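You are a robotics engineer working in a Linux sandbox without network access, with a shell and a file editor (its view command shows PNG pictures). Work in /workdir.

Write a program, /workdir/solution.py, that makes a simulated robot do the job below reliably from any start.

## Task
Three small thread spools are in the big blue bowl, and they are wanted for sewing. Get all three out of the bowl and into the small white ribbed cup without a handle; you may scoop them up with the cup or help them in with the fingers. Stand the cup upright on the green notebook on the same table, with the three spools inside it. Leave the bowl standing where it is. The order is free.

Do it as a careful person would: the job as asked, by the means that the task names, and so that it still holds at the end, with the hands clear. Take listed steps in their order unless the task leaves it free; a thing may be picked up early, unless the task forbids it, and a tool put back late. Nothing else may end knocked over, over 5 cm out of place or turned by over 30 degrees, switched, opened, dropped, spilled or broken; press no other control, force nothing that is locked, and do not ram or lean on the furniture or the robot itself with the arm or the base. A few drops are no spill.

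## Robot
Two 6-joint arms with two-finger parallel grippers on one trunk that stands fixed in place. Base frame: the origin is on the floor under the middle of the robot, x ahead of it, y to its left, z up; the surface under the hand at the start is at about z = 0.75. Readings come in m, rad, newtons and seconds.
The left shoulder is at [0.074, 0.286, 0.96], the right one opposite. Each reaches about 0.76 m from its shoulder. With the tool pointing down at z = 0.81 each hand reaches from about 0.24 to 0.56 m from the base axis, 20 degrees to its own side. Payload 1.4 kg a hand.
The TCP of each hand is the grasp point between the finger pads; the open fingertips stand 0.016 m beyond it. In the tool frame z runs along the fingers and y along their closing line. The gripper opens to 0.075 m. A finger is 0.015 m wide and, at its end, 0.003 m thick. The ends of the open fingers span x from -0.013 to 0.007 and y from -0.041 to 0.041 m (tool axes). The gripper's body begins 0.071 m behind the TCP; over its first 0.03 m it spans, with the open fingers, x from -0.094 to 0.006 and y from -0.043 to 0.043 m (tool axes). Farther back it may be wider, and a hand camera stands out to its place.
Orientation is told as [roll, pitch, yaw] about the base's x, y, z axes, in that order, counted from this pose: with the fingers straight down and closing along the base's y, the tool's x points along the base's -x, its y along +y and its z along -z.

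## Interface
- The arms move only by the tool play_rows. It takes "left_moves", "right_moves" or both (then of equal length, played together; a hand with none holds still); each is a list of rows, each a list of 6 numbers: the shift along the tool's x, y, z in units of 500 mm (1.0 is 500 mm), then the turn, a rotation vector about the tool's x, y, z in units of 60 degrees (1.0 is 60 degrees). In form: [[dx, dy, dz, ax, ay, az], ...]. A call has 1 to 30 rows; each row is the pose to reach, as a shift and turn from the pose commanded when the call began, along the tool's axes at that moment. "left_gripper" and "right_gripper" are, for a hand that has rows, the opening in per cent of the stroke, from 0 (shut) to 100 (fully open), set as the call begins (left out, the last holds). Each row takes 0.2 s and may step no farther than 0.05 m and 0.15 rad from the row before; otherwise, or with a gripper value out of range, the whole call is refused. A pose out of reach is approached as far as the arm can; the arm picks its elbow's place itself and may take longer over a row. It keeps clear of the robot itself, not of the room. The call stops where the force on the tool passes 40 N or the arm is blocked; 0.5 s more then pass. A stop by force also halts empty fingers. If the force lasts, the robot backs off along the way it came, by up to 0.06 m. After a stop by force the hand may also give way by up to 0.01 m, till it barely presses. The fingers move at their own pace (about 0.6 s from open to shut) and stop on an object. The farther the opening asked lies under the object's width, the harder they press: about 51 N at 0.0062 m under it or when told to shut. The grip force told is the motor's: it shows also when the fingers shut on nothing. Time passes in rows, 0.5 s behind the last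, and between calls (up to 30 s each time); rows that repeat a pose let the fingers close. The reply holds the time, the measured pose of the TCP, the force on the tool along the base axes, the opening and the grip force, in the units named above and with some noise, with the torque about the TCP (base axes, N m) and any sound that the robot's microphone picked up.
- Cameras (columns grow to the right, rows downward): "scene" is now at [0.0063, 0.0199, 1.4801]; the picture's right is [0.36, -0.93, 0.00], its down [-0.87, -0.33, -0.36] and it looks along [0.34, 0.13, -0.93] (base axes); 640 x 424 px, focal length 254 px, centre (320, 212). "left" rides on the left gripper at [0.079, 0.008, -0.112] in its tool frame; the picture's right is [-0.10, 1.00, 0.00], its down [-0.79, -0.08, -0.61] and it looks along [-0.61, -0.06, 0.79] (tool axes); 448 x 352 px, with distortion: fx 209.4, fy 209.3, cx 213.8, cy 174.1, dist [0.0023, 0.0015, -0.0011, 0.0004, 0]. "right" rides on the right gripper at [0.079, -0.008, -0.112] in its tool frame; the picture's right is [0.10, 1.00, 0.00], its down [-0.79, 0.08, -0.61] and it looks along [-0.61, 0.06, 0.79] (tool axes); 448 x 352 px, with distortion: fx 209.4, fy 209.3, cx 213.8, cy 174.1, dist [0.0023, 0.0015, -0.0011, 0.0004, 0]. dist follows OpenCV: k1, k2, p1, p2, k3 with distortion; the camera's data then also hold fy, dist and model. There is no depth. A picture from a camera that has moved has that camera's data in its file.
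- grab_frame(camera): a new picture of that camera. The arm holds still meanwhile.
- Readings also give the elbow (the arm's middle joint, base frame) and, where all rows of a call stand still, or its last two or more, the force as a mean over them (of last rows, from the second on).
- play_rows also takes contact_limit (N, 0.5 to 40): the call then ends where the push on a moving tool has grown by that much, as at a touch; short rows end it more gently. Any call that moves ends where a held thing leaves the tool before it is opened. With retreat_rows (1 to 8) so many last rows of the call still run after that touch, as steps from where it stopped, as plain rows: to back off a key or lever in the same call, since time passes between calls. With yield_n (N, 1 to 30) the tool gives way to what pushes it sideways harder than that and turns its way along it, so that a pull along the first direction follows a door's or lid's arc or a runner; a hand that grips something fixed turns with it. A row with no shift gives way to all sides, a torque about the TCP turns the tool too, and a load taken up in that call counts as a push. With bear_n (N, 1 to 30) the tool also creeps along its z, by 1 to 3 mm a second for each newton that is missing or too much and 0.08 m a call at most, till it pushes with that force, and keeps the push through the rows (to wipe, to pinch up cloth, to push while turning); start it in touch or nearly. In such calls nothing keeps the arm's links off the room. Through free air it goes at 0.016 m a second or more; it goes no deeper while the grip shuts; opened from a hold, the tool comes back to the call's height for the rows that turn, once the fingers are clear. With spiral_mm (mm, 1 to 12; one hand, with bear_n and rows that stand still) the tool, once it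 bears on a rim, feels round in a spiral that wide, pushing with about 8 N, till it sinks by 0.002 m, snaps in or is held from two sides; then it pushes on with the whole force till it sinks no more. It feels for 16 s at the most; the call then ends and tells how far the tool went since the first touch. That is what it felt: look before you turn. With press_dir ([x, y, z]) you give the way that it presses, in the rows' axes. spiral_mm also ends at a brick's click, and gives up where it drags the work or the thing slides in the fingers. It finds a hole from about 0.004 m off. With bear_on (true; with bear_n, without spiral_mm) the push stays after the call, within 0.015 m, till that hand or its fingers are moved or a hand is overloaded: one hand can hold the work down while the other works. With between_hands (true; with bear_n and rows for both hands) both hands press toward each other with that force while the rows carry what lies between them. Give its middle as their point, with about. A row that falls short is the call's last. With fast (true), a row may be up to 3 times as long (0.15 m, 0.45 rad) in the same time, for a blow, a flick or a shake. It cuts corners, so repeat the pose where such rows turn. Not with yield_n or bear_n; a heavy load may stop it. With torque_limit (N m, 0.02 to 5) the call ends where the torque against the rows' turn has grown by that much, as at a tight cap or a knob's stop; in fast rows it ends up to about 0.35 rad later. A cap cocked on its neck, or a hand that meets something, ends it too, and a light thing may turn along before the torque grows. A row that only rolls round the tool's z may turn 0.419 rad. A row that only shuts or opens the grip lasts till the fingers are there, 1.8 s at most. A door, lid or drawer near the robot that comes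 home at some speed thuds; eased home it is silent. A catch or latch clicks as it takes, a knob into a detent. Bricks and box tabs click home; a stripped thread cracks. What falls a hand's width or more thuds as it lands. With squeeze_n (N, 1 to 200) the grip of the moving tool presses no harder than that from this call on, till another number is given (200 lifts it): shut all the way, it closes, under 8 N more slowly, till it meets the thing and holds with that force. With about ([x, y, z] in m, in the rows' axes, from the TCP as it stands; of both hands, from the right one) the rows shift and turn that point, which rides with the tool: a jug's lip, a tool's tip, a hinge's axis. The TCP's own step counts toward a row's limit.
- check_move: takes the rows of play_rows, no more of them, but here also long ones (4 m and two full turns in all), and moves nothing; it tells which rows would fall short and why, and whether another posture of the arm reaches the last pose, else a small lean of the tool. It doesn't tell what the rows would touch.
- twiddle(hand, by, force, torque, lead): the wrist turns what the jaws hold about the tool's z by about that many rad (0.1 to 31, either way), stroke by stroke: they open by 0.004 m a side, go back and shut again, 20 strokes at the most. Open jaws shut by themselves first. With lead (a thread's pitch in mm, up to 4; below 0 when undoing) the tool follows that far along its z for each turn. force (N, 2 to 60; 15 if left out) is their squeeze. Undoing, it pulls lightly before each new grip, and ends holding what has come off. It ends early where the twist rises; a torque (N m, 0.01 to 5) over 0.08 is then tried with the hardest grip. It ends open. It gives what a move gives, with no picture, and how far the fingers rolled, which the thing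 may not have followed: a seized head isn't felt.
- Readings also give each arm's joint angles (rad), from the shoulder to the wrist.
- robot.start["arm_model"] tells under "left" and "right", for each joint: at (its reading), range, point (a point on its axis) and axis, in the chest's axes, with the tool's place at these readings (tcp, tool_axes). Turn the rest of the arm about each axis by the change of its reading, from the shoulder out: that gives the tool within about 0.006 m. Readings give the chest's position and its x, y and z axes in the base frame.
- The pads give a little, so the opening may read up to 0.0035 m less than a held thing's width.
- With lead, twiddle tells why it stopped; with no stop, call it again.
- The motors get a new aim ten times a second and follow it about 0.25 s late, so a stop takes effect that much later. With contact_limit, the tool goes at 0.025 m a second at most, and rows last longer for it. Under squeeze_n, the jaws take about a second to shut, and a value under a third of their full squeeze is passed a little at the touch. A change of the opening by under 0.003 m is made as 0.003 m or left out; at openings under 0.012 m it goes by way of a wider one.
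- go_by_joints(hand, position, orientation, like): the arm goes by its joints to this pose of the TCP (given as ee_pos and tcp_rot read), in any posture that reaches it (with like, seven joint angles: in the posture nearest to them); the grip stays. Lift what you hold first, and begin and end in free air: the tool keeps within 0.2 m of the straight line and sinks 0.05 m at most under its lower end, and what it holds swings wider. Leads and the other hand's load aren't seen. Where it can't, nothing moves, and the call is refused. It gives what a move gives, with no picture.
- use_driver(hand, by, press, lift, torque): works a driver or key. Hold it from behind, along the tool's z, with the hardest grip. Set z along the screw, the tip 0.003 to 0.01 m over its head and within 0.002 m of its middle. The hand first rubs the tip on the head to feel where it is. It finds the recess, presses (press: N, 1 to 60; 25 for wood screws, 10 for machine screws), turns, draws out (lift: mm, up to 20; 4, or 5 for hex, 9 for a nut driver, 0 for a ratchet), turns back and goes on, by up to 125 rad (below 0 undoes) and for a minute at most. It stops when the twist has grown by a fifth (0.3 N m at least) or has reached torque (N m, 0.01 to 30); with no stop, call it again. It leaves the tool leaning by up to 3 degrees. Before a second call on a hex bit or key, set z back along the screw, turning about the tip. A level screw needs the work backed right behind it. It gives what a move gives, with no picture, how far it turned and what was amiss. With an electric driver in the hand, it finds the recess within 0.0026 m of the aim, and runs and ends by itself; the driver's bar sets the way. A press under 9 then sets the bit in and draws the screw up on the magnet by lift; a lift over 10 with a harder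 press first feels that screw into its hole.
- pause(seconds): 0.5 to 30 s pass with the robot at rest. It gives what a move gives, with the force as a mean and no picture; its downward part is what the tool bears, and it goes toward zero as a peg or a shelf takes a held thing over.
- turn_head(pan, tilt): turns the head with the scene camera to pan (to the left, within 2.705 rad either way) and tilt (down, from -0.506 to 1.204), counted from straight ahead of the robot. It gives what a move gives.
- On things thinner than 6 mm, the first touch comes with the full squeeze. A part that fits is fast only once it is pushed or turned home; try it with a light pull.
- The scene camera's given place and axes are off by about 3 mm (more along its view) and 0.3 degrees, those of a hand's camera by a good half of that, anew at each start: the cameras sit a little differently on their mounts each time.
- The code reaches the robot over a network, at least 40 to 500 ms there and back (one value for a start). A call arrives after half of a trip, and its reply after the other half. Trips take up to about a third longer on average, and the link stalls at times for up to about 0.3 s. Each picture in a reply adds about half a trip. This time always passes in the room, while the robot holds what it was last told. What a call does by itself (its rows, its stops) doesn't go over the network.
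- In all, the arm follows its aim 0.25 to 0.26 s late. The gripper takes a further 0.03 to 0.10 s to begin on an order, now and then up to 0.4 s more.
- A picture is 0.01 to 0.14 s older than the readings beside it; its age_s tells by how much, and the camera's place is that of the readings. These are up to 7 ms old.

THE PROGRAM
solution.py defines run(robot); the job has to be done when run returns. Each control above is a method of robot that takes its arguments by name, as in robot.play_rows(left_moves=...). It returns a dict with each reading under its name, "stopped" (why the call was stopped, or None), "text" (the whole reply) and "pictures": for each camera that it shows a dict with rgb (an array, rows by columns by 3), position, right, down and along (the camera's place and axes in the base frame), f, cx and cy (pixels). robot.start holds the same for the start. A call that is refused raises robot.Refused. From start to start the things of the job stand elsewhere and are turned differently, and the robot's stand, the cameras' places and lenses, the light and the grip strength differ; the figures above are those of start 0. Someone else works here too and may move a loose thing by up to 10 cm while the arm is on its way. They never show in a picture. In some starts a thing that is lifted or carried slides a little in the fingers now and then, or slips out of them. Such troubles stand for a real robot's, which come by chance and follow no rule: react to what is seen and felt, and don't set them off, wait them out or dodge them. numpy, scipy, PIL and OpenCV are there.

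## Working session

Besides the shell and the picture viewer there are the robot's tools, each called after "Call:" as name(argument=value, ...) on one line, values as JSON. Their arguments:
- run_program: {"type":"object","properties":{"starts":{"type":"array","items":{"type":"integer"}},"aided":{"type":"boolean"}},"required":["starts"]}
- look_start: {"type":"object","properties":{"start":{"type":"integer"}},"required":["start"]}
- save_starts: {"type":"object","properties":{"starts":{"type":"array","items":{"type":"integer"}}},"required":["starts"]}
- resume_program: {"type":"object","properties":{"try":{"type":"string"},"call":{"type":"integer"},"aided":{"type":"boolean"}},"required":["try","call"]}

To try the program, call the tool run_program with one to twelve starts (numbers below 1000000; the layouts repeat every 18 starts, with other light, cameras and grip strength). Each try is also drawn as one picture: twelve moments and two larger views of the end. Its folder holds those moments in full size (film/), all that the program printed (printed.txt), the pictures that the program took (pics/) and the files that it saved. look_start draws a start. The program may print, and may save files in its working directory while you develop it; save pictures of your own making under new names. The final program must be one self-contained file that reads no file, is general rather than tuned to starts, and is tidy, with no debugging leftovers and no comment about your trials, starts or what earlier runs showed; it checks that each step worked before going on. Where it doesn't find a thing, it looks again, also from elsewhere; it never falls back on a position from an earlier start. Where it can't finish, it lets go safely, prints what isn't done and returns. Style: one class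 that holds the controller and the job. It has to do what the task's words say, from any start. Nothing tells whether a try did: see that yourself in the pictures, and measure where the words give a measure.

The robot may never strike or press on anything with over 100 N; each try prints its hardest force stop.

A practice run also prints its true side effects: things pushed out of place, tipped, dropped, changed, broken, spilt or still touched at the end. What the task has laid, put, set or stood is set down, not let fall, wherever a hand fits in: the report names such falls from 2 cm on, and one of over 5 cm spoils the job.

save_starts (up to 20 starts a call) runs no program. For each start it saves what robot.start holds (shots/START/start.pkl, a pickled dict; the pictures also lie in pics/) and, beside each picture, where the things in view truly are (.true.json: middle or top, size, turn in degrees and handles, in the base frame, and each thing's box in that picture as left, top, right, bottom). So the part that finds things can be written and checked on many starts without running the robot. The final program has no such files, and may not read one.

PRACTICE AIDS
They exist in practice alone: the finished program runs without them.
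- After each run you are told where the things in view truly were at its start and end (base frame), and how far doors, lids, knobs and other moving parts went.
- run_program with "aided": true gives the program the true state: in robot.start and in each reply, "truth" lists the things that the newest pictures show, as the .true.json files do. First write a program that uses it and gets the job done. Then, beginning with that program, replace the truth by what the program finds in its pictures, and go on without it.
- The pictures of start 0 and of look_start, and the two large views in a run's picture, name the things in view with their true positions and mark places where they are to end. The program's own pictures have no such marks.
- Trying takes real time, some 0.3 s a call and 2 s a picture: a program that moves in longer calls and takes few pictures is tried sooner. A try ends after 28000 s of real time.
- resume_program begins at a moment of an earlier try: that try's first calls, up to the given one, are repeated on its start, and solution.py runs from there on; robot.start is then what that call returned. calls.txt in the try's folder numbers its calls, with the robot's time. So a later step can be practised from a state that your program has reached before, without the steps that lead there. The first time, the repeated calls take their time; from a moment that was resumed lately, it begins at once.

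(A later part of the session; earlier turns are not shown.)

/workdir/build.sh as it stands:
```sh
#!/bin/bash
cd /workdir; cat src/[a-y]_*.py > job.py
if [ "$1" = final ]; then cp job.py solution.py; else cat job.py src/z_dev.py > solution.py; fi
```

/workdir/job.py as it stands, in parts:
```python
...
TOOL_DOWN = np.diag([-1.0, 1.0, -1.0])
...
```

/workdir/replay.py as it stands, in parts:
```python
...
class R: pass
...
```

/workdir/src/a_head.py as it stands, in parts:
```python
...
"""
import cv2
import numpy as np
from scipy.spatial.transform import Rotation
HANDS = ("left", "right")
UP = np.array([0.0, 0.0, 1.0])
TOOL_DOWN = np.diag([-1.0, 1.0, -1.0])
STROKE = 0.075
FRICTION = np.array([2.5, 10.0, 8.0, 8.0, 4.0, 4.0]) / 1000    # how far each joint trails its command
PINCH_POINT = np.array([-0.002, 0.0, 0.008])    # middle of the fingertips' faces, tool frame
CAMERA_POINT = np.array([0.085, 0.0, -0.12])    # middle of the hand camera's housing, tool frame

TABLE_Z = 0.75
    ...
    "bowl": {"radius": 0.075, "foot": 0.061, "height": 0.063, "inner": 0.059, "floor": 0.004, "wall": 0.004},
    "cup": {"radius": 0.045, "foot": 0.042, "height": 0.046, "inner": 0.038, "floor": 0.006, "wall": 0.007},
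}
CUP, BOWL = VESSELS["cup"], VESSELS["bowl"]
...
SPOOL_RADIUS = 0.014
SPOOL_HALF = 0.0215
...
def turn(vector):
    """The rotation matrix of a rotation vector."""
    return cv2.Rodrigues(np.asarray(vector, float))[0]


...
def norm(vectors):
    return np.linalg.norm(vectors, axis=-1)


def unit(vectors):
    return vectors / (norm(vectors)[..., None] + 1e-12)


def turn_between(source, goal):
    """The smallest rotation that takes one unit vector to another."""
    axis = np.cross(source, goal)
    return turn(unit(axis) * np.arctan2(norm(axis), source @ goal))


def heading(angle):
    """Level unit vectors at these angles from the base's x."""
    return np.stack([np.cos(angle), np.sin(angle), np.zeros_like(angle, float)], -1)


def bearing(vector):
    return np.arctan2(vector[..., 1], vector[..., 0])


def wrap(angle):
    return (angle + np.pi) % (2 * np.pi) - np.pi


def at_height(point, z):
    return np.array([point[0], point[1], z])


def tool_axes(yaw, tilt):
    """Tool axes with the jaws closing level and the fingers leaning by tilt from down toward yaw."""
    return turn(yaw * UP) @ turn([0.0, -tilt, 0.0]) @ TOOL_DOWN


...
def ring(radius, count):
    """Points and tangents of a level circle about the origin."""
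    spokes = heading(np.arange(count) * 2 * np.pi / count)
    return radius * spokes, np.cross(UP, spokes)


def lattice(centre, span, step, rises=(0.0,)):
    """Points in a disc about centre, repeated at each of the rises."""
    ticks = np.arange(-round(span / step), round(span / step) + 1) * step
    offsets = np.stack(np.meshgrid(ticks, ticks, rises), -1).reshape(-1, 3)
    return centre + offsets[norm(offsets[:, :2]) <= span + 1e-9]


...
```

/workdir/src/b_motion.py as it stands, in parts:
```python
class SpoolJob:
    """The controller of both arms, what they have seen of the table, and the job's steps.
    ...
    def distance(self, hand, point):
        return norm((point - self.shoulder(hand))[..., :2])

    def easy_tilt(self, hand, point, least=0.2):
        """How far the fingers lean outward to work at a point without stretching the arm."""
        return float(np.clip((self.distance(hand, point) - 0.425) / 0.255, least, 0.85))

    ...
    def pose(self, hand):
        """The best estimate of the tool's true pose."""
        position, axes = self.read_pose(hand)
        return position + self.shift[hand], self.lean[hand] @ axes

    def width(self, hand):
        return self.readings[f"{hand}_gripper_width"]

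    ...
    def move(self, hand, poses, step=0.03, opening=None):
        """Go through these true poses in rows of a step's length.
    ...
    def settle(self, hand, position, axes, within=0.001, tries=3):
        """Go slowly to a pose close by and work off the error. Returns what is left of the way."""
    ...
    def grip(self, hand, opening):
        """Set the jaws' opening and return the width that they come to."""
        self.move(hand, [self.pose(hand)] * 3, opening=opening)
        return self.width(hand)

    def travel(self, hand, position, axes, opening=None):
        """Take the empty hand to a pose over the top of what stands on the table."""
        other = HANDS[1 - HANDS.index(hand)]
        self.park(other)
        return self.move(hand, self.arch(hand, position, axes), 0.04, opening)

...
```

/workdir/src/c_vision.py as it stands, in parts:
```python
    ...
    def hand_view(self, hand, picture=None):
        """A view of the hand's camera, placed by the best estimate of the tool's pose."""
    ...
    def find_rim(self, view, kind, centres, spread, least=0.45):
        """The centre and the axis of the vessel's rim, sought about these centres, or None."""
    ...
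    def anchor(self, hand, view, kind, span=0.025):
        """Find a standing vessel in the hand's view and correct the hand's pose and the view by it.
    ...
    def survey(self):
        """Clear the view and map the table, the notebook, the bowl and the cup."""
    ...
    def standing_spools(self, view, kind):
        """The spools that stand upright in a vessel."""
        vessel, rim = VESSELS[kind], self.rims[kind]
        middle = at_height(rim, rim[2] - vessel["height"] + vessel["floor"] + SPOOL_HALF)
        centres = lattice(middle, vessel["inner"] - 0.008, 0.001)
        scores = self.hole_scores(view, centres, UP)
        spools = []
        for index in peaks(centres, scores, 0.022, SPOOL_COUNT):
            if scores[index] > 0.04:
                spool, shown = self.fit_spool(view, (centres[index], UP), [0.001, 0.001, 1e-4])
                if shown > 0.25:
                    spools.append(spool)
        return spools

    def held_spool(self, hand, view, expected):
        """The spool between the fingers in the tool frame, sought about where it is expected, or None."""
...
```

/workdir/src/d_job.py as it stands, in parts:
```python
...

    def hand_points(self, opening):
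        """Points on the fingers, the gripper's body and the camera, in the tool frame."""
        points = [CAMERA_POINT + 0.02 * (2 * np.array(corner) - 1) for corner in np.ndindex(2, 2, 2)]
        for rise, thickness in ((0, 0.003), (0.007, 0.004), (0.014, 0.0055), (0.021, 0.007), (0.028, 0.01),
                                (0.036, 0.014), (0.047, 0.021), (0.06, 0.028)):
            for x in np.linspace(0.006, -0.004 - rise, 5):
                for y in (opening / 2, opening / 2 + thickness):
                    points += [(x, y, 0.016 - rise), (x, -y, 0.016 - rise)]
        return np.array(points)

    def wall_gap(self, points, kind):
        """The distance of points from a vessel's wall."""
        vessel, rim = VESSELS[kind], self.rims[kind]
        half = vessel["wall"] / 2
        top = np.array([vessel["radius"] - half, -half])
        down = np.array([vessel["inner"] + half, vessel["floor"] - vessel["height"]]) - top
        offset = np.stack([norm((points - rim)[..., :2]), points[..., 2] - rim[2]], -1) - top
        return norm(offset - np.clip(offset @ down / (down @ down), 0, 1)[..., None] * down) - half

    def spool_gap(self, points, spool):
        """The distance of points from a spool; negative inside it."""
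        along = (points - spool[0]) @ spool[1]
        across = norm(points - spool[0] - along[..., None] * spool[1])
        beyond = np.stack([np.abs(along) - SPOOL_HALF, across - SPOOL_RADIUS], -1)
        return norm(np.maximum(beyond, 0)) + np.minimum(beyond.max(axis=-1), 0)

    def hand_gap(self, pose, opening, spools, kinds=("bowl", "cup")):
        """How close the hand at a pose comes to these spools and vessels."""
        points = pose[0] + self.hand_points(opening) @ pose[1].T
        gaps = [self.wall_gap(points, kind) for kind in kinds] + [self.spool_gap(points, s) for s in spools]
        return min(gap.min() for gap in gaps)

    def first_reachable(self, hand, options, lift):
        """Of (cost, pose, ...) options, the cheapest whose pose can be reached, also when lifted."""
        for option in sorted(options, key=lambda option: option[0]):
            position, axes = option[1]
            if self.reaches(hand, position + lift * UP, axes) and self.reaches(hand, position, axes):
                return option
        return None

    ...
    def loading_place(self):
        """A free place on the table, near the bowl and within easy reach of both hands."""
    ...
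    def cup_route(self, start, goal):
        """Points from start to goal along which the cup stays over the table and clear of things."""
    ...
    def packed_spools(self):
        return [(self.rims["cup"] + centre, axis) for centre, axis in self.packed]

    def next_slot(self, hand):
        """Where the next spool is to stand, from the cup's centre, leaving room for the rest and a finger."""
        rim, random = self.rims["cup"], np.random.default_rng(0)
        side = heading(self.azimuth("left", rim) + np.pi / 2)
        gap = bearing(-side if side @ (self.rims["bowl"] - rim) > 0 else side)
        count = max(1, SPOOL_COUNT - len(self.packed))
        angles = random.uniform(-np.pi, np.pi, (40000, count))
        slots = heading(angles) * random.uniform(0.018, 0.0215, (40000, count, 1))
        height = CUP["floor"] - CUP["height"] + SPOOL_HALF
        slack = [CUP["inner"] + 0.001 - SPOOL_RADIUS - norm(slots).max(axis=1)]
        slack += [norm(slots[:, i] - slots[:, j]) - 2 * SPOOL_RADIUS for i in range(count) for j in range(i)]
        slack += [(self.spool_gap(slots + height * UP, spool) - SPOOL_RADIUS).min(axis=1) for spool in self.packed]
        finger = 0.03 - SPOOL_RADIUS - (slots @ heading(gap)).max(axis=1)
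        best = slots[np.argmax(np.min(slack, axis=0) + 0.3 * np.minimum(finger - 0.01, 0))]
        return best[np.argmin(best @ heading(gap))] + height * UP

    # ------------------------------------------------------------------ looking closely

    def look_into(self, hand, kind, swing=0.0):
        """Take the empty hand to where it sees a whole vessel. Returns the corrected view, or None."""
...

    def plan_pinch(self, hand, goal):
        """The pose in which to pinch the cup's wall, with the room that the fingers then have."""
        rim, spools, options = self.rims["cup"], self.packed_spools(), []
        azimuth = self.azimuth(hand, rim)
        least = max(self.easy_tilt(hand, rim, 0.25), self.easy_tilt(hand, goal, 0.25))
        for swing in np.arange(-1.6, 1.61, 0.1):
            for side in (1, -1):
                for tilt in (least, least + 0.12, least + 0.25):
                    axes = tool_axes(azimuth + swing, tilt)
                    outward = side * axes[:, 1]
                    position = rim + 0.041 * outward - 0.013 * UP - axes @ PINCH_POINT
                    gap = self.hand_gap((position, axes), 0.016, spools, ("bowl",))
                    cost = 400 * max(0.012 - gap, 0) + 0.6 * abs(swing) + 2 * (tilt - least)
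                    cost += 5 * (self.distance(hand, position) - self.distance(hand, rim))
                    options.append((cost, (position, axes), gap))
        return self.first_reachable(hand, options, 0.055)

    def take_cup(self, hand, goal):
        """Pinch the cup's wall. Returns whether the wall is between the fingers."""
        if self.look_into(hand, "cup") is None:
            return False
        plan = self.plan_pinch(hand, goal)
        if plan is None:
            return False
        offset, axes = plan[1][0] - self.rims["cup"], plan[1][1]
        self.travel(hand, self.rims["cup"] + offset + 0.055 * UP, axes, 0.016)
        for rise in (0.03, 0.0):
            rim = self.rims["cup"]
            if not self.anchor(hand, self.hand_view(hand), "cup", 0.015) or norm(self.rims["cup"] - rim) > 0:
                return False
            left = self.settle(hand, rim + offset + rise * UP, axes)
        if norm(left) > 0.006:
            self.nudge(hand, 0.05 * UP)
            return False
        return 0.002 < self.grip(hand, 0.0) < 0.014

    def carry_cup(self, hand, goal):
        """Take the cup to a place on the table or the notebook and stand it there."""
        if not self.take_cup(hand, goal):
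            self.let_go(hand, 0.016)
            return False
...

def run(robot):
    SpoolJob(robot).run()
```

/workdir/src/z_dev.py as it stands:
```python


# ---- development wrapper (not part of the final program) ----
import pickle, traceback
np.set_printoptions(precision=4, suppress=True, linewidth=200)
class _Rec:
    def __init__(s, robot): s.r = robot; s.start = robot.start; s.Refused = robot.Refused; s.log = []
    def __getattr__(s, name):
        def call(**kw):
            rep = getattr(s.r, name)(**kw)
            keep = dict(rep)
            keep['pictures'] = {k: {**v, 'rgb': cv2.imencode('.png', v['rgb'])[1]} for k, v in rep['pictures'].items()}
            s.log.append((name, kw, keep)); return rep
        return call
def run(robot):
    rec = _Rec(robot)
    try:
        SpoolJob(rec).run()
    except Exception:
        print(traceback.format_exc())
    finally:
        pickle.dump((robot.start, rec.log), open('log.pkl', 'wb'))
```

```bash
cd /workdir && python - <<'E'
p='src/a_head.py'; s=open(p).read()
s=s.replace('"inner": 0.038, "floor": 0.006, "wall": 0.007','"inner": 0.038, "floor": 0.0075, "wall": 0.007')
s=s.replace('''PINCH_POINT = np.array([-0.002, 0.0, 0.008])    # middle of the fingertips' faces, tool frame''','''FINGERTIP = np.array([0.001, 0.0, 0.016])       # between the ends of the fingers, tool frame''')
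open(p,'w').write(s)

p='src/c_vision.py'; s=open(p).read()
s=s.replace('''                if shown > 0.25:
                    spools.append(spool)
        return spools''','''                if shown * (scores[index] + 0.2) > 0.165:
                    spools.append(spool)
        return spools''')
open(p,'w').write(s)

p='src/d_job.py'; s=open(p).read()
a=s.index("    def hand_points("); b=s.index("    def wall_gap(")
s=s[:a]+'''    def hand_points(self, opening):
        """Points on the fingers and on the camera's housing, in the tool frame."""
        points = [CAMERA_POINT + 0.02 * (2 * np.array(corner) - 1) for corner in np.ndindex(2, 2, 2)]
        for rise in (0, 0.005, 0.01, 0.015, 0.02, 0.025, 0.03, 0.037, 0.047, 0.06):
            thickness = np.interp(rise, (0, 0.021, 0.037, 0.06), (0.003, 0.007, 0.014, 0.028))
            for part in np.linspace(0, 1, 4):
                for y in (opening / 2, opening / 2 + 0.003 + (thickness - 0.003) * (1 - 0.6 * part)):
                    x = 0.006 - part * (0.01 + 0.9 * rise)
                    points += [(x, y, 0.016 - rise), (x, -y, 0.016 - rise)]
        return np.array(points)

    def over_finger(self, tilt, depth):
        """The point in the tool frame that lies midway across the fingers, a depth above their ends."""
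        upward = tool_axes(0.0, tilt).T @ UP
        middle = unit(np.array([-0.42, 0.0, -1.0]))
        return FINGERTIP + middle * (depth - 0.005 * abs(np.sin(tilt))) / (middle @ upward)

'''+s[b:]
a=s.index("    def hand_gap("); b=s.index("    def first_reachable(")
s=s[:a]+'''    def clearance(self, points, spools, kinds=("bowl", "cup")):
        """How close each set of points comes to these spools and vessels."""
        gaps = [self.wall_gap(points, kind) for kind in kinds] + [self.spool_gap(points, s) for s in spools]
        return np.min(gaps, axis=(0, -1))

'''+s[b:]
a=s.index("    def next_slot("); b=s.index("    # ------------------------------------------------------------------ looking closely")
s=s[:a]+'''    def next_slot(self):
        """Where the next spool should stand, from the cup's centre, so that a gap stays for a finger."""
        rim = self.rims["cup"]
        side = heading(self.azimuth("left", rim) + np.pi / 2)
        gap = bearing(-side if side @ (self.rims["bowl"] - rim) > 0 else side)
        for angle in (np.pi, 1.3, -1.3, 0.0):
            slot = 0.0205 * heading(gap + angle)
            if all(norm((centre - slot)[:2]) > 0.02 for centre, _ in self.packed):
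                break
        return slot

'''+s[b:]
a=s.index("    def plan_pinch(")
s=s[:a]+'''    def plan_pinch(self, hand, goal):
        """The pose in which to pinch the cup's wall, with the room that the fingers then have."""
        rim, spools, options = self.rims["cup"], self.packed_spools(), []
        azimuth, points = self.azimuth(hand, rim), self.hand_points(PINCH_OPENING)
        least = max(self.easy_tilt(hand, rim, 0.35), self.easy_tilt(hand, goal, 0.35))
        for swing in np.arange(-1.6, 1.61, 0.1):
            for tilt in (least, least + 0.12):
                axes = tool_axes(azimuth + swing, tilt)
                for side, depth in itertools.product((1, -1), (0.031, 0.027, 0.023)):
                    position = rim + side * 0.04 * axes[:, 1] - axes @ self.over_finger(tilt, depth)
                    gap = self.clearance(position + points @ axes.T, spools, ("bowl",))
                    cost = 400 * max(0.003 - gap, 0) + 30 * max(0.015 - gap, 0) + 0.6 * abs(swing) - 60 * depth
                    cost += 2 * tilt + 5 * self.distance(hand, position)
                    options.append((cost, (position, axes), gap))
        return self.first_reachable(hand, options, 0.06)

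    def take_cup(self, hand, goal):
        """Pinch the cup's wall. Returns whether the wall is between the fingers."""
        view = self.look_into(hand, "cup")
        if view is None:
            return False
        self.packed = [(centre - self.rims["cup"], axis) for centre, axis in self.standing_spools(view, "cup")]
        plan = self.plan_pinch(hand, goal)
        if plan is None:
            return False
        offset, axes = plan[1][0] - self.rims["cup"], plan[1][1]
        print("pinch", offset, "gap", plan[2])
        self.travel(hand, self.rims["cup"] + offset + 0.06 * UP, axes, PINCH_OPENING)
        for rise in (0.038, 0.0):
            rim = self.rims["cup"]
            if not self.anchor(hand, self.hand_view(hand), "cup", 0.015) or norm(self.rims["cup"] - rim) > 0:
                print("cup moved")
                return False
            left = self.settle(hand, rim + offset + rise * UP, axes, 0.0015)
            print("left", left)
        if norm(left) > 0.008:
            return False
        return 0.002 < self.grip(hand, 0.0) < 0.014

    def held_cup(self, hand, offset):
        """The rim's centre of the cup in the fingers, from the TCP, and its lowest point's depth below that."""
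        position = self.pose(hand)[0]
        centres = lattice(position + offset, 0.024, 0.003, np.arange(-4, 2) * 0.006)
        found = self.find_rim(self.hand_view(hand), "cup", centres, [0.02, 0.02, 0.02, 0.1, 0.1])
        print("held cup", found and (found[0] - position, found[1]), self.width(hand))
        if found is None:
            return None
        return found[0] - position, CUP["height"] * found[1][2] + CUP["foot"] * norm(found[1][:2])

    def carry_cup(self, hand, goal):
        """Take the cup to a place on the table or the notebook and stand it there."""
        if not self.take_cup(hand, goal):
            self.let_go(hand, PINCH_OPENING)
            return False
        start, (position, axes) = self.rims["cup"], self.pose(hand)
        offset, depth = start - position, CUP["height"]
        height = max(start[2] - depth, goal[2]) + 0.02
        self.settle(hand, at_height(start, height + depth) - offset, axes, 0.004, 2)
        here = start
        for stage in np.array_split(self.cup_route(start, goal)[1:], 3):
            offset, depth = self.held_cup(hand, offset) or (offset, depth)
            poses = []
            for point in stage:
                swing = turn((self.azimuth(hand, point) - self.azimuth(hand, here)) * UP)
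                here, offset, axes = point, swing @ offset, swing @ axes
                poses.append((at_height(point, height + depth) - offset, axes))
            self.move(hand, poses, 0.018)
        offset, depth = self.held_cup(hand, offset) or (offset, depth)
        print("down", self.settle(hand, goal + (CUP["height"] - 0.004) * UP - offset, axes, 0.002, 2))
        self.rims["cup"] = at_height(self.pose(hand)[0] + offset, goal[2] + CUP["height"])
        self.let_go(hand, PINCH_OPENING)
        return True

    def let_go(self, hand, opening):
        """Open the jaws and rise straight up."""
        self.grip(hand, opening)
        self.rise(hand, 0.055, 0.014)

    # ------------------------------------------------------------------ moving spools

    def plan_pick(self, hand, spool, others):
        """The pose in which to take a standing spool by its top."""
        centre, options, points = spool[0], [], self.hand_points(PICK_OPENING)
        azimuth, least = self.azimuth(hand, centre), self.easy_tilt(hand, centre, 0.3)
        for swing in np.arange(-1.6, 1.61, 0.2):
            for tilt in (least, least + 0.1, least + 0.2):
                axes = tool_axes(azimuth + swing, tilt)
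                position = centre + (SPOOL_HALF - 0.003) * UP - axes @ self.over_finger(tilt, 0.013)
                gap = self.clearance(position + points @ axes.T, others)
                options.append((300 * max(0.006 - gap, 0) + 0.5 * abs(swing) + 3 * tilt, (position, axes), gap))
        return self.first_reachable(hand, options, 0.078)

    def pick_spool(self, hand):
        """Take a spool from the bowl. Returns it in the tool frame, or None."""
        view = self.look_into(hand, "bowl")
        spools = [] if view is None else self.standing_spools(view, "bowl")
        plans = [(self.plan_pick(hand, spool, [s for s in spools if s is not spool]), spool) for spool in spools]
        plans = [(plan, spool) for plan, spool in plans if plan is not None]
        if not plans:
            return None
        plan, spool = min(plans, key=lambda pair: pair[0][0])
        print(len(spools), "spools", spool[0], "gap", plan[2])
        offset, axes = plan[1][0] - spool[0], plan[1][1]
        self.travel(hand, spool[0] + offset + 0.055 * UP, axes, PICK_OPENING)
        for rise in (0.024, 0.0):
            view = self.hand_view(hand)
            if not self.anchor(hand, view, "bowl", 0.015):
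                return None
            near = [s for s in self.standing_spools(view, "bowl") if norm(s[0] - spool[0]) < 0.012]
            if near:
                spool = near[0]
            else:
                print("spool not seen")
            left = self.settle(hand, spool[0] + offset + rise * UP, axes, 0.0015)
            print("left", left)
        if norm(left) > 0.006 or not 0.02 < self.grip(hand, 0.0) < 0.032:
            self.let_go(hand, PICK_OPENING)
            return None
        position, axes = self.pose(hand)
        return (spool[0] - position) @ axes * [1, 0, 1], UP @ axes

    def plan_place(self, hand, held):
        """The pose in which the held spool stands in the cup with the most room around it and the fingers."""
        rim, spools, options = self.rims["cup"], self.packed_spools(), []
        tilt = np.arctan2(-held[1][0], -held[1][2])
        fingers = self.hand_points(RELEASE_OPENING) - held[0]
        circle = ring(SPOOL_RADIUS, 16)[0]
        body = np.vstack([circle + along * UP for along in (-SPOOL_HALF, 0, SPOOL_HALF)])
        body = body @ turn_between(UP, held[1]).T
        slots = lattice(np.zeros(3), 0.024, 0.0015)
        away = norm(slots - self.next_slot())
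        for swing in np.arange(-1.6, 1.61, 0.16):
            axes = tool_axes(self.azimuth(hand, rim) + swing, tilt)
            points = body @ axes.T
            centres = rim + slots + (CUP["floor"] - CUP["height"] - points[:, 2].min()) * UP
            gaps = np.minimum(self.clearance(centres[:, None] + points, spools, ("cup",)),
                              self.clearance(centres[:, None] + fingers @ axes.T, spools))
            costs = 500 * np.maximum(0.0035 - gaps, 0) + 120 * away + 0.3 * abs(swing)
            best = np.argmin(costs)
            options.append((costs[best], (centres[best] - axes @ held[0], axes), centres[best] - rim, gaps[best]))
        return self.first_reachable(hand, options, 0.075)

    def place_spool(self, hand, held):
        """Lift the held spool out of the bowl and stand it in the cup."""
        _, (goal, axes), slot, gap = self.plan_place(hand, held)
        print("slot", slot, "gap", gap, "held", held)
        height = self.pose(hand)[0][2] + 0.076
        self.rise(hand, 0.076)
        self.move(hand, [(at_height(goal, height), axes), (goal + 0.066 * UP, axes)], 0.025)
        for rise in (0.05, 0.024, -0.001):
            view = self.hand_view(hand)
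            seen = self.anchor(hand, view, "cup", 0.015)
            found = self.held_spool(hand, view, held)
            print("seen", seen, "held", found, self.width(hand))
            held = found or held
            position = self.rims["cup"] + slot + rise * UP - self.pose(hand)[1] @ held[0]
            print("left", self.settle(hand, position, axes, 0.001, 2))
        self.let_go(hand, RELEASE_OPENING)
        view = self.look_into(hand, "cup")
        self.packed = [(centre - self.rims["cup"], axis) for centre, axis in self.standing_spools(view, "cup")]
        print("packed", [c for c, a in self.packed])

    # ------------------------------------------------------------------ the job

    def run(self):
        for hand in HANDS:
            self.hand_view(hand, self.robot.start["pictures"][hand])
        self.survey()
        self.table.update(self.rims)
        print(self.rims, self.notebook)
        place = self.loading_place()
        print("place", place)
        for _ in range(3):
            if self.carry_cup("right", place):
                break
        for _ in range(5):
            held = self.pick_spool("right")
            if held is not None:
                self.place_spool("right", held)
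            if len(self.packed) == 3:
                break
        for _ in range(3):
            if self.carry_cup("left", self.notebook[0]):
                break
        self.look_into("left", "cup")
        self.survey()
        print(self.rims, self.notebook)


def run(robot):
    SpoolJob(robot).run()
'''
open(p,'w').write(s)
p='src/a_head.py'; s=open(p).read()
s=s.replace("import cv2\n","import itertools\n\nimport cv2\n")
s=s.replace("STROKE = 0.075\n","STROKE = 0.075\nPINCH_OPENING = 0.018\nPICK_OPENING = 0.041\nRELEASE_OPENING = 0.035\n")
open(p,'w').write(s)
p='src/z_dev.py'; s=open(p).read()
s=s.replace("def run(robot):\n    rec = _Rec(robot)\n","""_lines = []
def print(*a):
    _lines.append(f'[{len(_rec.log)}] ' + ' '.join(str(x) for x in a))
def run(robot):
    global _rec
    rec = _rec = _Rec(robot)
""").replace("    finally:\n","    finally:\n        open('notes.txt', 'w').write('\\n'.join(_lines) + '\\n')\n        import builtins; builtins.print(_lines[-1][-600:])\n")
open(p,'w').write(s)
E
./build.sh; python - <<'E'
import sys; sys.path.insert(0,'/workdir')
from replay import *
import time
start,log=pickle.load(open('/workdir/runs/004_start1/log.pkl','rb'))
r=R(); r.start=start; j=SpoolJob(r)
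j.rims={'bowl':np.array([.55,-.05,.813]),'cup':np.array([.41,-.05,.796])}
for tilts in ((.3,.3,.3),(.45,.6,.6),(.65,.45,.65)):
    j.packed=[]
    for tilt in tilts:
        A=tool_axes(0,tilt); held=(j.over_finger(tilt,.013)-A.T@UP*(SPOOL_HALF-.003),A.T@UP)
        t=time.time(); c,(p,ax),slot,gap=j.plan_place('right',held)
        print(tilt,slot,round(gap,4),'swing',np.degrees(wrap(bearing(ax[:,1])-np.pi/2-j.azimuth('right',p))).round(),round(time.time()-t,2), 'tipz',(p+ax@FINGERTIP)[2].round(4))
        j.packed.append((slot,UP))
    t=time.time(); c,(p,ax),gap=j.plan_pinch('left',np.array([.46,.27,.763]));print('  pinch',p-j.rims['cup'],gap,np.degrees(wrap(bearing(ax[:,1])-np.pi/2-j.azimuth('left',p))).round(),time.time()-t,(p+ax@FINGERTIP)[2])
E
```

```text
0.3 [ 0.015   0.0135 -0.017 ] 0.0036 swing 9.0 0.57 tipz 0.786
0.3 [ 0.003  -0.0165 -0.017 ] 0.004 swing 67.0 0.94 tipz 0.786
0.3 [-0.0165  0.009  -0.017 ] 0.0023 swing -67.0 1.28 tipz 0.786
  pinch [-0.0298 -0.0273 -0.0099] 0.0013143219516345613 10.0 0.07436490058898926 0.7707144890372774
0.45 [ 0.015   0.0135 -0.017 ] 0.0038 swing 9.0 0.51 tipz 0.7867
0.6 [ 0.006  -0.0165 -0.017 ] 0.003 swing 76.0 0.91 tipz 0.7873
0.6 [-0.0165  0.006  -0.017 ] 0.0031 swing -58.0 1.25 tipz 0.7873
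  pinch [-0.0269 -0.0302 -0.0099] 0.0019684157995190615 16.0 0.0729820728302002 0.7707144890372774
0.65 [ 0.015   0.0135 -0.017 ] 0.0037 swing 9.0 0.51 tipz 0.7875
0.45 [ 0.006  -0.0165 -0.017 ] 0.003 swing 76.0 0.88 tipz 0.7867
0.65 [-0.0165  0.006  -0.017 ] 0.0028 swing -58.0 1.24 tipz 0.7875
  pinch [-0.0269 -0.0302 -0.0099] 0.0019684157995190615 16.0 0.07296037673950195 0.7707144890372774
```

Call:
run_program(starts=[0,1,2,3,4,5], aided=true)

```text
start 0: the program ran to its end; ended at 131 s after 125 calls; force stops 0; side effects: none; picture: runs/005_start0/film.png
truly, at the start (base frame, m): thread spool middle [0.52, -0.08, 0.775], turned 90.0 degrees; sorting dish middle [0.417, -0.238, 0.773], turned 96.0 degrees; thread spool middle [0.52, -0.02, 0.775], turned 90.0 degrees; thread spool middle [0.47, -0.05, 0.775], turned 90.0 degrees; notebook middle [0.427, 0.272, 0.756], turned 79.0 degrees; washing bowl middle [0.5, -0.05, 0.781], turned 90.0 degrees; rubber roller middle [0.634, 0.084, 0.762], turned 98.0 degrees; roller drum middle [0.625, 0.15, 0.766], turned to 0.6 degrees (shut 0.0, open 360.0); felt pen cap middle [0.681, -0.315, 0.888], turned -141.0 degrees; felt pen cap middle [0.681, -0.334, 0.894], turned -91.0 degrees
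truly, at the end (base frame, m): thread spool middle [0.403, 0.27, 0.792], turned 142.0 degrees; sorting dish middle [0.423, 0.281, 0.786], turned 165.0 degrees; thread spool middle [0.442, 0.266, 0.792], turned -153.0 degrees; thread spool middle [0.425, 0.29, 0.792], turned 144.0 degrees; notebook middle [0.427, 0.272, 0.756], turned 79.0 degrees
truly, parts that move: roller drum turns from 0 (shut) to 360 (open) degrees: 0.6 at the start, 0.6 to 0.6 on the way, 0.6 at the end; ink pad lid turns from 0 (shut) to 180 (open) degrees: 180 at the start, 180 to 180 on the way, 180 at the end
[125] {'bowl': array([ 0.4995, -0.0499,  0.813 ]), 'cup': array([0.4247, 0.282 , 0.809 ])} (array([0.4256, 0.2757, 0.763 ]), np.float64(1.3825747535924564))

start 1: the program ran to its end; ended at 135 s after 125 calls; force stops 0; side effects: none; picture: runs/005_start1/film.png
truly, at the start (base frame, m): thread spool middle [0.57, -0.08, 0.775], turned 90.0 degrees; sorting dish middle [0.593, -0.321, 0.773], turned 141.0 degrees; thread spool middle [0.57, -0.02, 0.775], turned 90.0 degrees; thread spool middle [0.52, -0.05, 0.775], turned 90.0 degrees; notebook middle [0.465, 0.27, 0.756], turned -141.0 degrees; washing bowl middle [0.55, -0.05, 0.781], turned 90.0 degrees; roller drum middle [0.675, 0.15, 0.766], turned to 0.6 degrees (shut 0.0, open 360.0); rubber roller middle [0.684, 0.084, 0.762], turned 98.0 degrees; felt pen cap middle [0.732, -0.315, 0.888], turned -141.0 degrees; felt pen cap middle [0.731, -0.333, 0.894], turned -91.0 degrees; gel pen cap middle [0.742, -0.297, 0.882], turned 172.0 degrees
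truly, at the end (base frame, m): thread spool middle [0.475, 0.252, 0.792], turned -112.0 degrees; sorting dish middle [0.46, 0.269, 0.786], turned -135.0 degrees; thread spool middle [0.447, 0.246, 0.795], turned 146.0 degrees; thread spool middle [0.463, 0.278, 0.792], turned 180.0 degrees; notebook middle [0.465, 0.27, 0.756], turned -141.0 degrees
truly, parts that move: roller drum turns from 0 (shut) to 360 (open) degrees: 0.6 at the start, 0.6 to 0.6 on the way, 0.6 at the end; ink pad lid turns from 0 (shut) to 180 (open) degrees: 180 at the start, 180 to 180 on the way, 180 at the end
[125] {'bowl': array([ 0.5588, -0.0467,  0.813 ]), 'cup': array([0.4663, 0.2727, 0.809 ])} (array([0.4662, 0.2698, 0.763 ]), np.float64(0.678662528490653))

start 2: the program ran to its end; ended at 48 s after 43 calls; force stops 0; side effects: none; picture: runs/005_start2/film.png
truly, at the start (base frame, m): thread spool middle [0.57, -0.08, 0.775], turned 90.0 degrees; sorting dish middle [0.608, -0.339, 0.773], turned -175.0 degrees; thread spool middle [0.57, -0.02, 0.775], turned 90.0 degrees; thread spool middle [0.52, -0.05, 0.775], turned 90.0 degrees; notebook middle [0.496, 0.234, 0.756], turned 164.0 degrees; washing bowl middle [0.55, -0.05, 0.781], turned 90.0 degrees
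truly, at the end (base frame, m): thread spool middle [0.57, -0.08, 0.775], turned 90.0 degrees; sorting dish middle [0.524, -0.328, 0.773], turned -176.0 degrees; thread spool middle [0.57, -0.02, 0.775], turned 90.0 degrees; thread spool middle [0.62, -0.326, 0.771], turned 82.0 degrees; notebook middle [0.496, 0.234, 0.756], turned 164.0 degrees; felt pen cap middle [0.731, -0.334, 0.894], turned -91.0 degrees; felt pen cap middle [0.731, -0.315, 0.888], turned -141.0 degrees; felt pen cap middle [0.742, -0.351, 0.886], turned -41.0 degrees; gel pen cap middle [0.742, -0.297, 0.882], turned 172.0 degrees; felt pen middle [0.74, -0.331, 0.83], turned -91.0 degrees; felt pen middle [0.74, -0.316, 0.827], turned -141.0 degrees; felt pen middle [0.749, -0.345, 0.826], turned -41.0 degrees; ballpoint pen cap middle [0.756, -0.287, 0.876], turned 127.0 degrees; gel pen middle [0.748, -0.302, 0.824], turned 172.0 degrees; permanent marker cap middle [0.77, -0.324, 0.877], turned 90.0 degrees; whiteboard marker cap middle [0.77, -0.341, 0.871], turned 28.0 degrees
truly, parts that move: roller drum turns from 0 (shut) to 360 (open) degrees: 0.6 at the start, 0.6 to 0.6 on the way, 0.6 at the end
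                                                                        ~~~~~~~~~~~~~~~~~~~~^^^^^^^^^^^^^
  File "solution.py", line 641, in standing_spools
    scores = self.hole_scores(view, centres, UP)
  File "solution.py", line 620, in hole_scores
    points = self.spool_points(view, centres, axes, SPOOL_HALF, radii, np.tile(spokes, 3))[0]
             ~~~~~~~~~~~~~~~~~^^^^^^^^^^^^^^^^^^^^^^^^^^^^^^^^^^^^^^^^^^^^^^^^^^^^^^^^^^^^
  File "solution.py", line 595, in spool_points
    sight = view["origin"] - centres
            ~~~~^^^^^^^^^^
TypeError: 'NoneType' object is not subscriptable

start 3: the program ran to its end; ended at 159 s after 126 calls; force stops 0; side effects: none; picture: runs/005_start3/film.png
truly, at the start (base frame, m): thread spool middle [0.52, -0.03, 0.775], turned 90.0 degrees; sorting dish middle [0.495, -0.293, 0.773], turned -8.0 degrees; thread spool middle [0.52, 0.03, 0.775], turned 90.0 degrees; thread spool middle [0.47, 0.0, 0.775], turned 90.0 degrees; notebook middle [0.414, 0.36, 0.756], turned -111.0 degrees; washing bowl middle [0.5, 0.0, 0.781], turned 90.0 degrees; roller drum middle [0.625, 0.2, 0.766], turned to 0.6 degrees (shut 0.0, open 360.0); rubber roller middle [0.634, 0.134, 0.762], turned 98.0 degrees; felt pen cap middle [0.682, -0.265, 0.888], turned -141.0 degrees; felt pen cap middle [0.681, -0.283, 0.894], turned -91.0 degrees; gel pen cap middle [0.692, -0.247, 0.882], turned 172.0 degrees; felt pen cap middle [0.692, -0.3, 0.886], turned -41.0 degrees; ballpoint pen cap middle [0.706, -0.237, 0.876], turned 128.0 degrees; felt pen middle [0.691, -0.266, 0.827], turned -141.0 degrees; felt pen middle [0.69, -0.281, 0.83], turned -91.0 degrees
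truly, at the end (base frame, m): thread spool middle [0.415, 0.361, 0.792], turned -91.0 degrees; sorting dish middle [0.394, 0.357, 0.786], turned 101.0 degrees; thread spool middle [0.508, -0.129, 0.764], turned 50.0 degrees; thread spool middle [0.379, 0.374, 0.792], turned 178.0 degrees; notebook middle [0.414, 0.36, 0.756], turned -111.0 degrees
truly, parts that move: roller drum turns from 0 (shut) to 360 (open) degrees: 0.6 at the start, 0.6 to 0.6 on the way, 0.6 at the end; ink pad lid turns from 0 (shut) to 180 (open) degrees: 180 at the start, 180 to 180 on the way, 180 at the end
[126] {'bowl': array([0.4894, 0.0047, 0.813 ]), 'cup': array([0.387 , 0.3592, 0.809 ])} (array([0.4026, 0.3571, 0.763 ]), np.float64(1.205595049141513))

start 4: the program ran to its end; ended at 138 s after 115 calls; force stops 0; side effects: none; picture: runs/005_start4/film.png
truly, at the start (base frame, m): thread spool middle [0.47, -0.13, 0.775], turned 90.0 degrees; sorting dish middle [0.503, -0.321, 0.773], turned 127.0 degrees; thread spool middle [0.47, -0.07, 0.775], turned 90.0 degrees; thread spool middle [0.42, -0.1, 0.775], turned 90.0 degrees; notebook middle [0.367, 0.238, 0.756], turned 126.0 degrees; washing bowl middle [0.45, -0.1, 0.781], turned 90.0 degrees; felt pen cap middle [0.631, -0.365, 0.888], turned -141.0 degrees; gel pen cap middle [0.642, -0.347, 0.882], turned 172.0 degrees; felt pen cap middle [0.631, -0.384, 0.894], turned -91.0 degrees; ballpoint pen cap middle [0.656, -0.337, 0.876], turned 127.0 degrees; felt pen cap middle [0.642, -0.401, 0.886], turned -41.0 degrees; roller drum middle [0.575, 0.1, 0.766], turned to 0.6 degrees (shut 0.0, open 360.0); felt pen middle [0.64, -0.366, 0.827], turned -141.0 degrees; permanent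 marker cap middle [0.67, -0.374, 0.877], turned 90.0 degrees; felt pen middle [0.64, -0.381, 0.83], turned -91.0 degrees; rubber roller middle [0.584, 0.034, 0.762], turned 98.0 degrees
truly, at the end (base frame, m): thread spool middle [0.47, -0.13, 0.775], turned 90.0 degrees; sorting dish middle [0.362, 0.241, 0.786], turned -150.0 degrees; thread spool middle [0.369, 0.257, 0.792], turned 133.0 degrees; thread spool middle [0.353, 0.233, 0.792], turned 152.0 degrees; notebook middle [0.367, 0.238, 0.756], turned 126.0 degrees; rubber stamp middle [0.56, 0.385, 0.789], turned 105.0 degrees; ink pad lid middle [0.578, 0.578, 0.752], turned to 180.0 degrees (shut 0.0, open 180.0); plywood tag middle [0.59, 0.475, 0.751], turned 170.0 degrees
truly, parts that move: roller drum turns from 0 (shut) to 360 (open) degrees: 0.6 at the start, 0.6 to 0.6 on the way, 0.6 at the end; ink pad lid turns from 0 (shut) to 180 (open) degrees: 180 at the start, 180 to 180 on the way, 180 at the end
[115] {'bowl': array([ 0.4552, -0.1027,  0.813 ]), 'cup': array([0.3686, 0.2371, 0.809 ])} (array([0.3701, 0.2358, 0.763 ]), np.float64(2.191045945463106))

start 5: the program ran to its end; ended at 153 s after 125 calls; force stops 0; side effects: none; picture: runs/005_start5/film.png
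truly, at the start (base frame, m): thread spool middle [0.52, -0.08, 0.775], turned 90.0 degrees; sorting dish middle [0.438, -0.339, 0.773], turned 133.0 degrees; thread spool middle [0.52, -0.02, 0.775], turned 90.0 degrees; thread spool middle [0.47, -0.05, 0.775], turned 90.0 degrees; notebook middle [0.424, 0.325, 0.756], turned 35.0 degrees; washing bowl middle [0.5, -0.05, 0.781], turned 90.0 degrees; roller drum middle [0.625, 0.15, 0.766], turned to 0.6 degrees (shut 0.0, open 360.0); felt pen cap middle [0.681, -0.315, 0.888], turned -141.0 degrees; felt pen cap middle [0.681, -0.334, 0.894], turned -91.0 degrees; rubber roller middle [0.634, 0.084, 0.762], turned 98.0 degrees; gel pen cap middle [0.692, -0.297, 0.882], turned 172.0 degrees; felt pen cap middle [0.692, -0.351, 0.886], turned -41.0 degrees; ballpoint pen cap middle [0.706, -0.287, 0.876], turned 127.0 degrees; felt pen middle [0.69, -0.316, 0.827], turned -141.0 degrees; felt pen middle [0.69, -0.331, 0.83], turned -91.0 degrees; gel pen middle [0.698, -0.302, 0.824], turned 172.0 degrees
truly, at the end (base frame, m): thread spool middle [0.406, 0.32, 0.792], turned 131.0 degrees; sorting dish middle [0.42, 0.326, 0.786], turned -128.0 degrees; thread spool middle [0.436, 0.311, 0.792], turned -169.0 degrees; thread spool middle [0.427, 0.34, 0.792], turned 150.0 degrees; notebook middle [0.424, 0.325, 0.756], turned 35.0 degrees
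truly, parts that move: roller drum turns from 0 (shut) to 360 (open) degrees: 0.6 at the start, 0.6 to 0.6 on the way, 0.6 at the end; ink pad lid turns from 0 (shut) to 180 (open) degrees: 180 at the start, 180 to 180 on the way, 180 at the end
[125] {'bowl': array([ 0.5007, -0.0526,  0.813 ]), 'cup': array([0.4196, 0.3246, 0.809 ])} (array([0.423 , 0.3226, 0.763 ]), np.float64(0.6086893690083933))
```

```bash
cd /workdir && cat > ev.py <<'E'
"""events of aided runs: things that moved while not held, slides, stops"""
import pickle,sys,numpy as np
from job import *
np.set_printoptions(precision=3,suppress=True,linewidth=220)
for run in sys.argv[1:]:
    start,log=pickle.load(open(f'runs/{run}/log.pkl','rb')); print('==',run)
    last={}; held=None; spools=[np.array(t['centre']) for t in start.get('truth',[]) if t['name']=='thread spool']; tilts=[0]*3
    for i,(n,kw,r) in enumerate(log,1):
        if n!='play_rows': continue
        h='left' if 'left_moves' in kw else 'right'
        p=np.array(r[h+'_ee_pos']); A=Rotation.from_euler('xyz',r[h+'_tcp_rot']).as_matrix()@TOOL_DOWN; w=r[h+'_gripper_width']; g=r[h+'_finger_force']
        if r['stopped']: print(i,'STOP',r['stopped'],'w',w)
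        for l in r['text'].split('\n'):
            if l.startswith(('sound','heard')): print(i,l)
        T=r.get('truth',[])
        for t in T:
            c=np.array(t['centre']); k=t['name']
            if k in('sorting dish','washing bowl','notebook'):
                if k in last and norm(c-last[k])>0.004 and not(k=='sorting dish' and g>10 and w<.015): print(i,k,'moved',last[k],c-last[k],'tcp',p)
                last[k]=c
        if g>10:
            k='sorting dish' if (w<.015 and held is None) or (held and held[0]=='sorting dish') else 'thread spool'
            C=[t for t in T if t['name']==k]
            if C:
                t=min(C,key=lambda t:norm(t['centre']-p)); rel=(t['centre']-p)@A
                if held and (norm(rel-held[1])>0.005 or abs(t['tilt']-held[2])>4 or abs(w-held[3])>.001): print(i,k,'in hand',held[1],'->',rel,'tilt',held[2],t['tilt'],'w',held[3],w,'at',t['centre'],'rows',len(kw[h+'_moves']))
                held=(k,rel,t['tilt'],w)
        else: held=None
        tl=sorted(t['tilt'] for t in T if t['name']=='thread spool' and t['tilt']>8)
        if tl!=last.get('tl',[]) and len([t for t in T if t['name']=='thread spool'])==3: print(i,'spool tilts',tl); last['tl']=tl
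E
python ev.py 005_start{0,1,2,3,4,5}; cat runs/005_start2/notes.txt | cut -c1-200 | head -30
```

```text
== 005_start0
== 005_start1
68 sorting dish moved [ 0.402 -0.054  0.773] [ 0.001 -0.004  0.   ] tcp [ 0.415 -0.087  0.803]
110 sorting dish in hand [ 0.008 -0.032  0.011] -> [ 0.022 -0.032  0.038] tilt 0 2 w 0.0064 0.0037 at [0.395, -0.049, 0.775] rows 3
110 spool tilts [16]
112 sorting dish in hand [ 0.022 -0.032  0.038] -> [ 0.021 -0.034  0.041] tilt 2 8 w 0.0037 0.0035 at [0.421, 0.088, 0.793] rows 9
112 spool tilts [9]
114 spool tilts []
120 sorting dish moved [0.461 0.269 0.79 ] [-0.001  0.    -0.004] tcp [0.467 0.313 0.829]
120 spool tilts [12]
== 005_start2
7 sorting dish moved [ 0.608 -0.339  0.773] [-0.061  0.008  0.   ] tcp [ 0.61  -0.293  0.842]
9 sorting dish moved [ 0.547 -0.331  0.773] [-0.023  0.003  0.   ] tcp [ 0.61  -0.293  0.842]
32 thread spool in hand [ 0.01  -0.004  0.024] -> [ 0.005 -0.001  0.02 ] tilt 1 3 w 0.0267 0.0265 at [0.621, -0.325, 0.85] rows 13
== 005_start3
17 sorting dish in hand [ 0.007 -0.042  0.015] -> [ 0.007 -0.049  0.014] tilt 0 2 w 0.0064 0.0064 at [0.414, -0.19, 0.792] rows 9
19 sorting dish in hand [ 0.007 -0.049  0.014] -> [ 0.01  -0.053  0.013] tilt 2 4 w 0.0064 0.0064 at [0.365, -0.112, 0.79] rows 6
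59 thread spool in hand [ 0.013 -0.011  0.029] -> [0.023 0.008 0.02 ] tilt 1 2 w 0.0268 0.0268 at [0.356, -0.087, 0.848] rows 18
67 sorting dish moved [ 0.348 -0.057  0.773] [ 0.007 -0.016  0.   ] tcp [ 0.364 -0.071  0.818]
67 thread spool in hand [0.02  0.008 0.019] -> [0.026 0.007 0.014] tilt 1 24 w 0.0268 0.0268 at [0.364, -0.089, 0.793] rows 3
67 spool tilts [24]
69 spool tilts [13]
70 spool tilts []
82 thread spool in hand [ 0.02  -0.009  0.025] -> [ 0.009 -0.016  0.027] tilt 1 2 w 0.0268 0.0268 at [0.341, -0.076, 0.846] rows 10
90 thread spool in hand [ 0.007 -0.016  0.026] -> [ 0.012 -0.019  0.021] tilt 4 15 w 0.0268 0.0268 at [0.382, -0.054, 0.824] rows 5
90 spool tilts [15, 15]
91 spool tilts [16, 16]
92 spool tilts [18]
93 spool tilts [87]
94 spool tilts [90]
115 sorting dish in hand [0.007 0.05  0.014] -> [0.002 0.046 0.013] tilt 1 1 w 0.006 0.006 at [0.359, 0.182, 0.808] rows 9
117 sorting dish in hand [0.002 0.046 0.013] -> [-0.     0.038  0.012] tilt 1 4 w 0.006 0.006 at [0.391, 0.357, 0.804] rows 11
== 005_start4
7 sorting dish moved [ 0.503 -0.321  0.773] [-0.073  0.02   0.   ] tcp [ 0.5   -0.281  0.838]
9 sorting dish moved [ 0.43  -0.301  0.773] [-0.011  0.002  0.   ] tcp [ 0.5   -0.281  0.838]
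53 spool tilts [45]
76 spool tilts []
== 005_start5
95 spool tilts [9]
96 spool tilts []
[4] {'bowl': array([ 0.5504, -0.0443,  0.813 ]), 'cup': array([ 0.6078, -0.3334,  0.796 ])} (array([0.4928, 0.2386, 0.763 ]), np.float64(2.850136037575412))
[4] place [ 0.408 -0.048  0.75 ]
[6] pinch [-0.0016  0.0402 -0.0141] gap 0.13798044113037444
[8] cup moved
[20] 3 spools [ 0.5213 -0.0453  0.7755] gap 0.006467557215889864
[25] left [-0.0053 -0.0005 -0.0053]
[29] left [-0.0005 -0.      0.0012]
[30] slot [ 0.012   0.0075 -0.0169] gap 0.0036655386035037703 held (array([0.0061, 0.    , 0.0221]), array([-0.3951, -0.0047, -0.9186]))
[33] seen False held (array([0.0023, 0.0011, 0.0234]), array([-0.3899,  0.0048, -0.9209])) 0.0265
[35] left [-0.0011  0.0006 -0.0012]
[36] seen False held (array([0.0017, 0.0012, 0.0243]), array([-0.4037,  0.0064, -0.9149])) 0.0265
[37] left [-0.0001 -0.0008  0.0008]
[38] seen False held (array([0.0015, 0.0013, 0.0246]), array([-0.4074,  0.0033, -0.9132])) 0.0265
[39] left [-0.0006 -0.0006  0.0005]
[43] Traceback (most recent call last):
  File "solution.py", line 991, in run
    SpoolJob(rec).run()
    ~~~~~~~~~~~~~~~~~^^
  File "solution.py", line 957, in run
    self.place_spool("right", held)
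    ~~~~~~~~~~~~~~~~^^^^^^^^^^^^^^^
  File "solution.py", line 938, in place_spool
    self.packed = [(centre - self.rims["cup"], axis) for centre, axis in self.standing_spools(view, "cup")]
                                                                         ~~~~~~~~~~~~~~~~~~~~^^^^^^^^^^^^^
  File "solution.py", line 641, in standing_spools
    scores = self.hole_scores(view, centres, UP)
  File "solution.py", line 620, in hole_scores
    points = self.spool_points(view, centres, axes, SPOOL_HALF, radii, np.tile(spokes, 3))[0]
             ~~~~~~~~~~~~~~~~~^^^^^^^^^^^^^^^^^^^^^^^^^^^^^^^^^^^^^^^^^^^^^^^^^^^^^^^^^^^^
  File "solution.py", line 595, in spool_points
```

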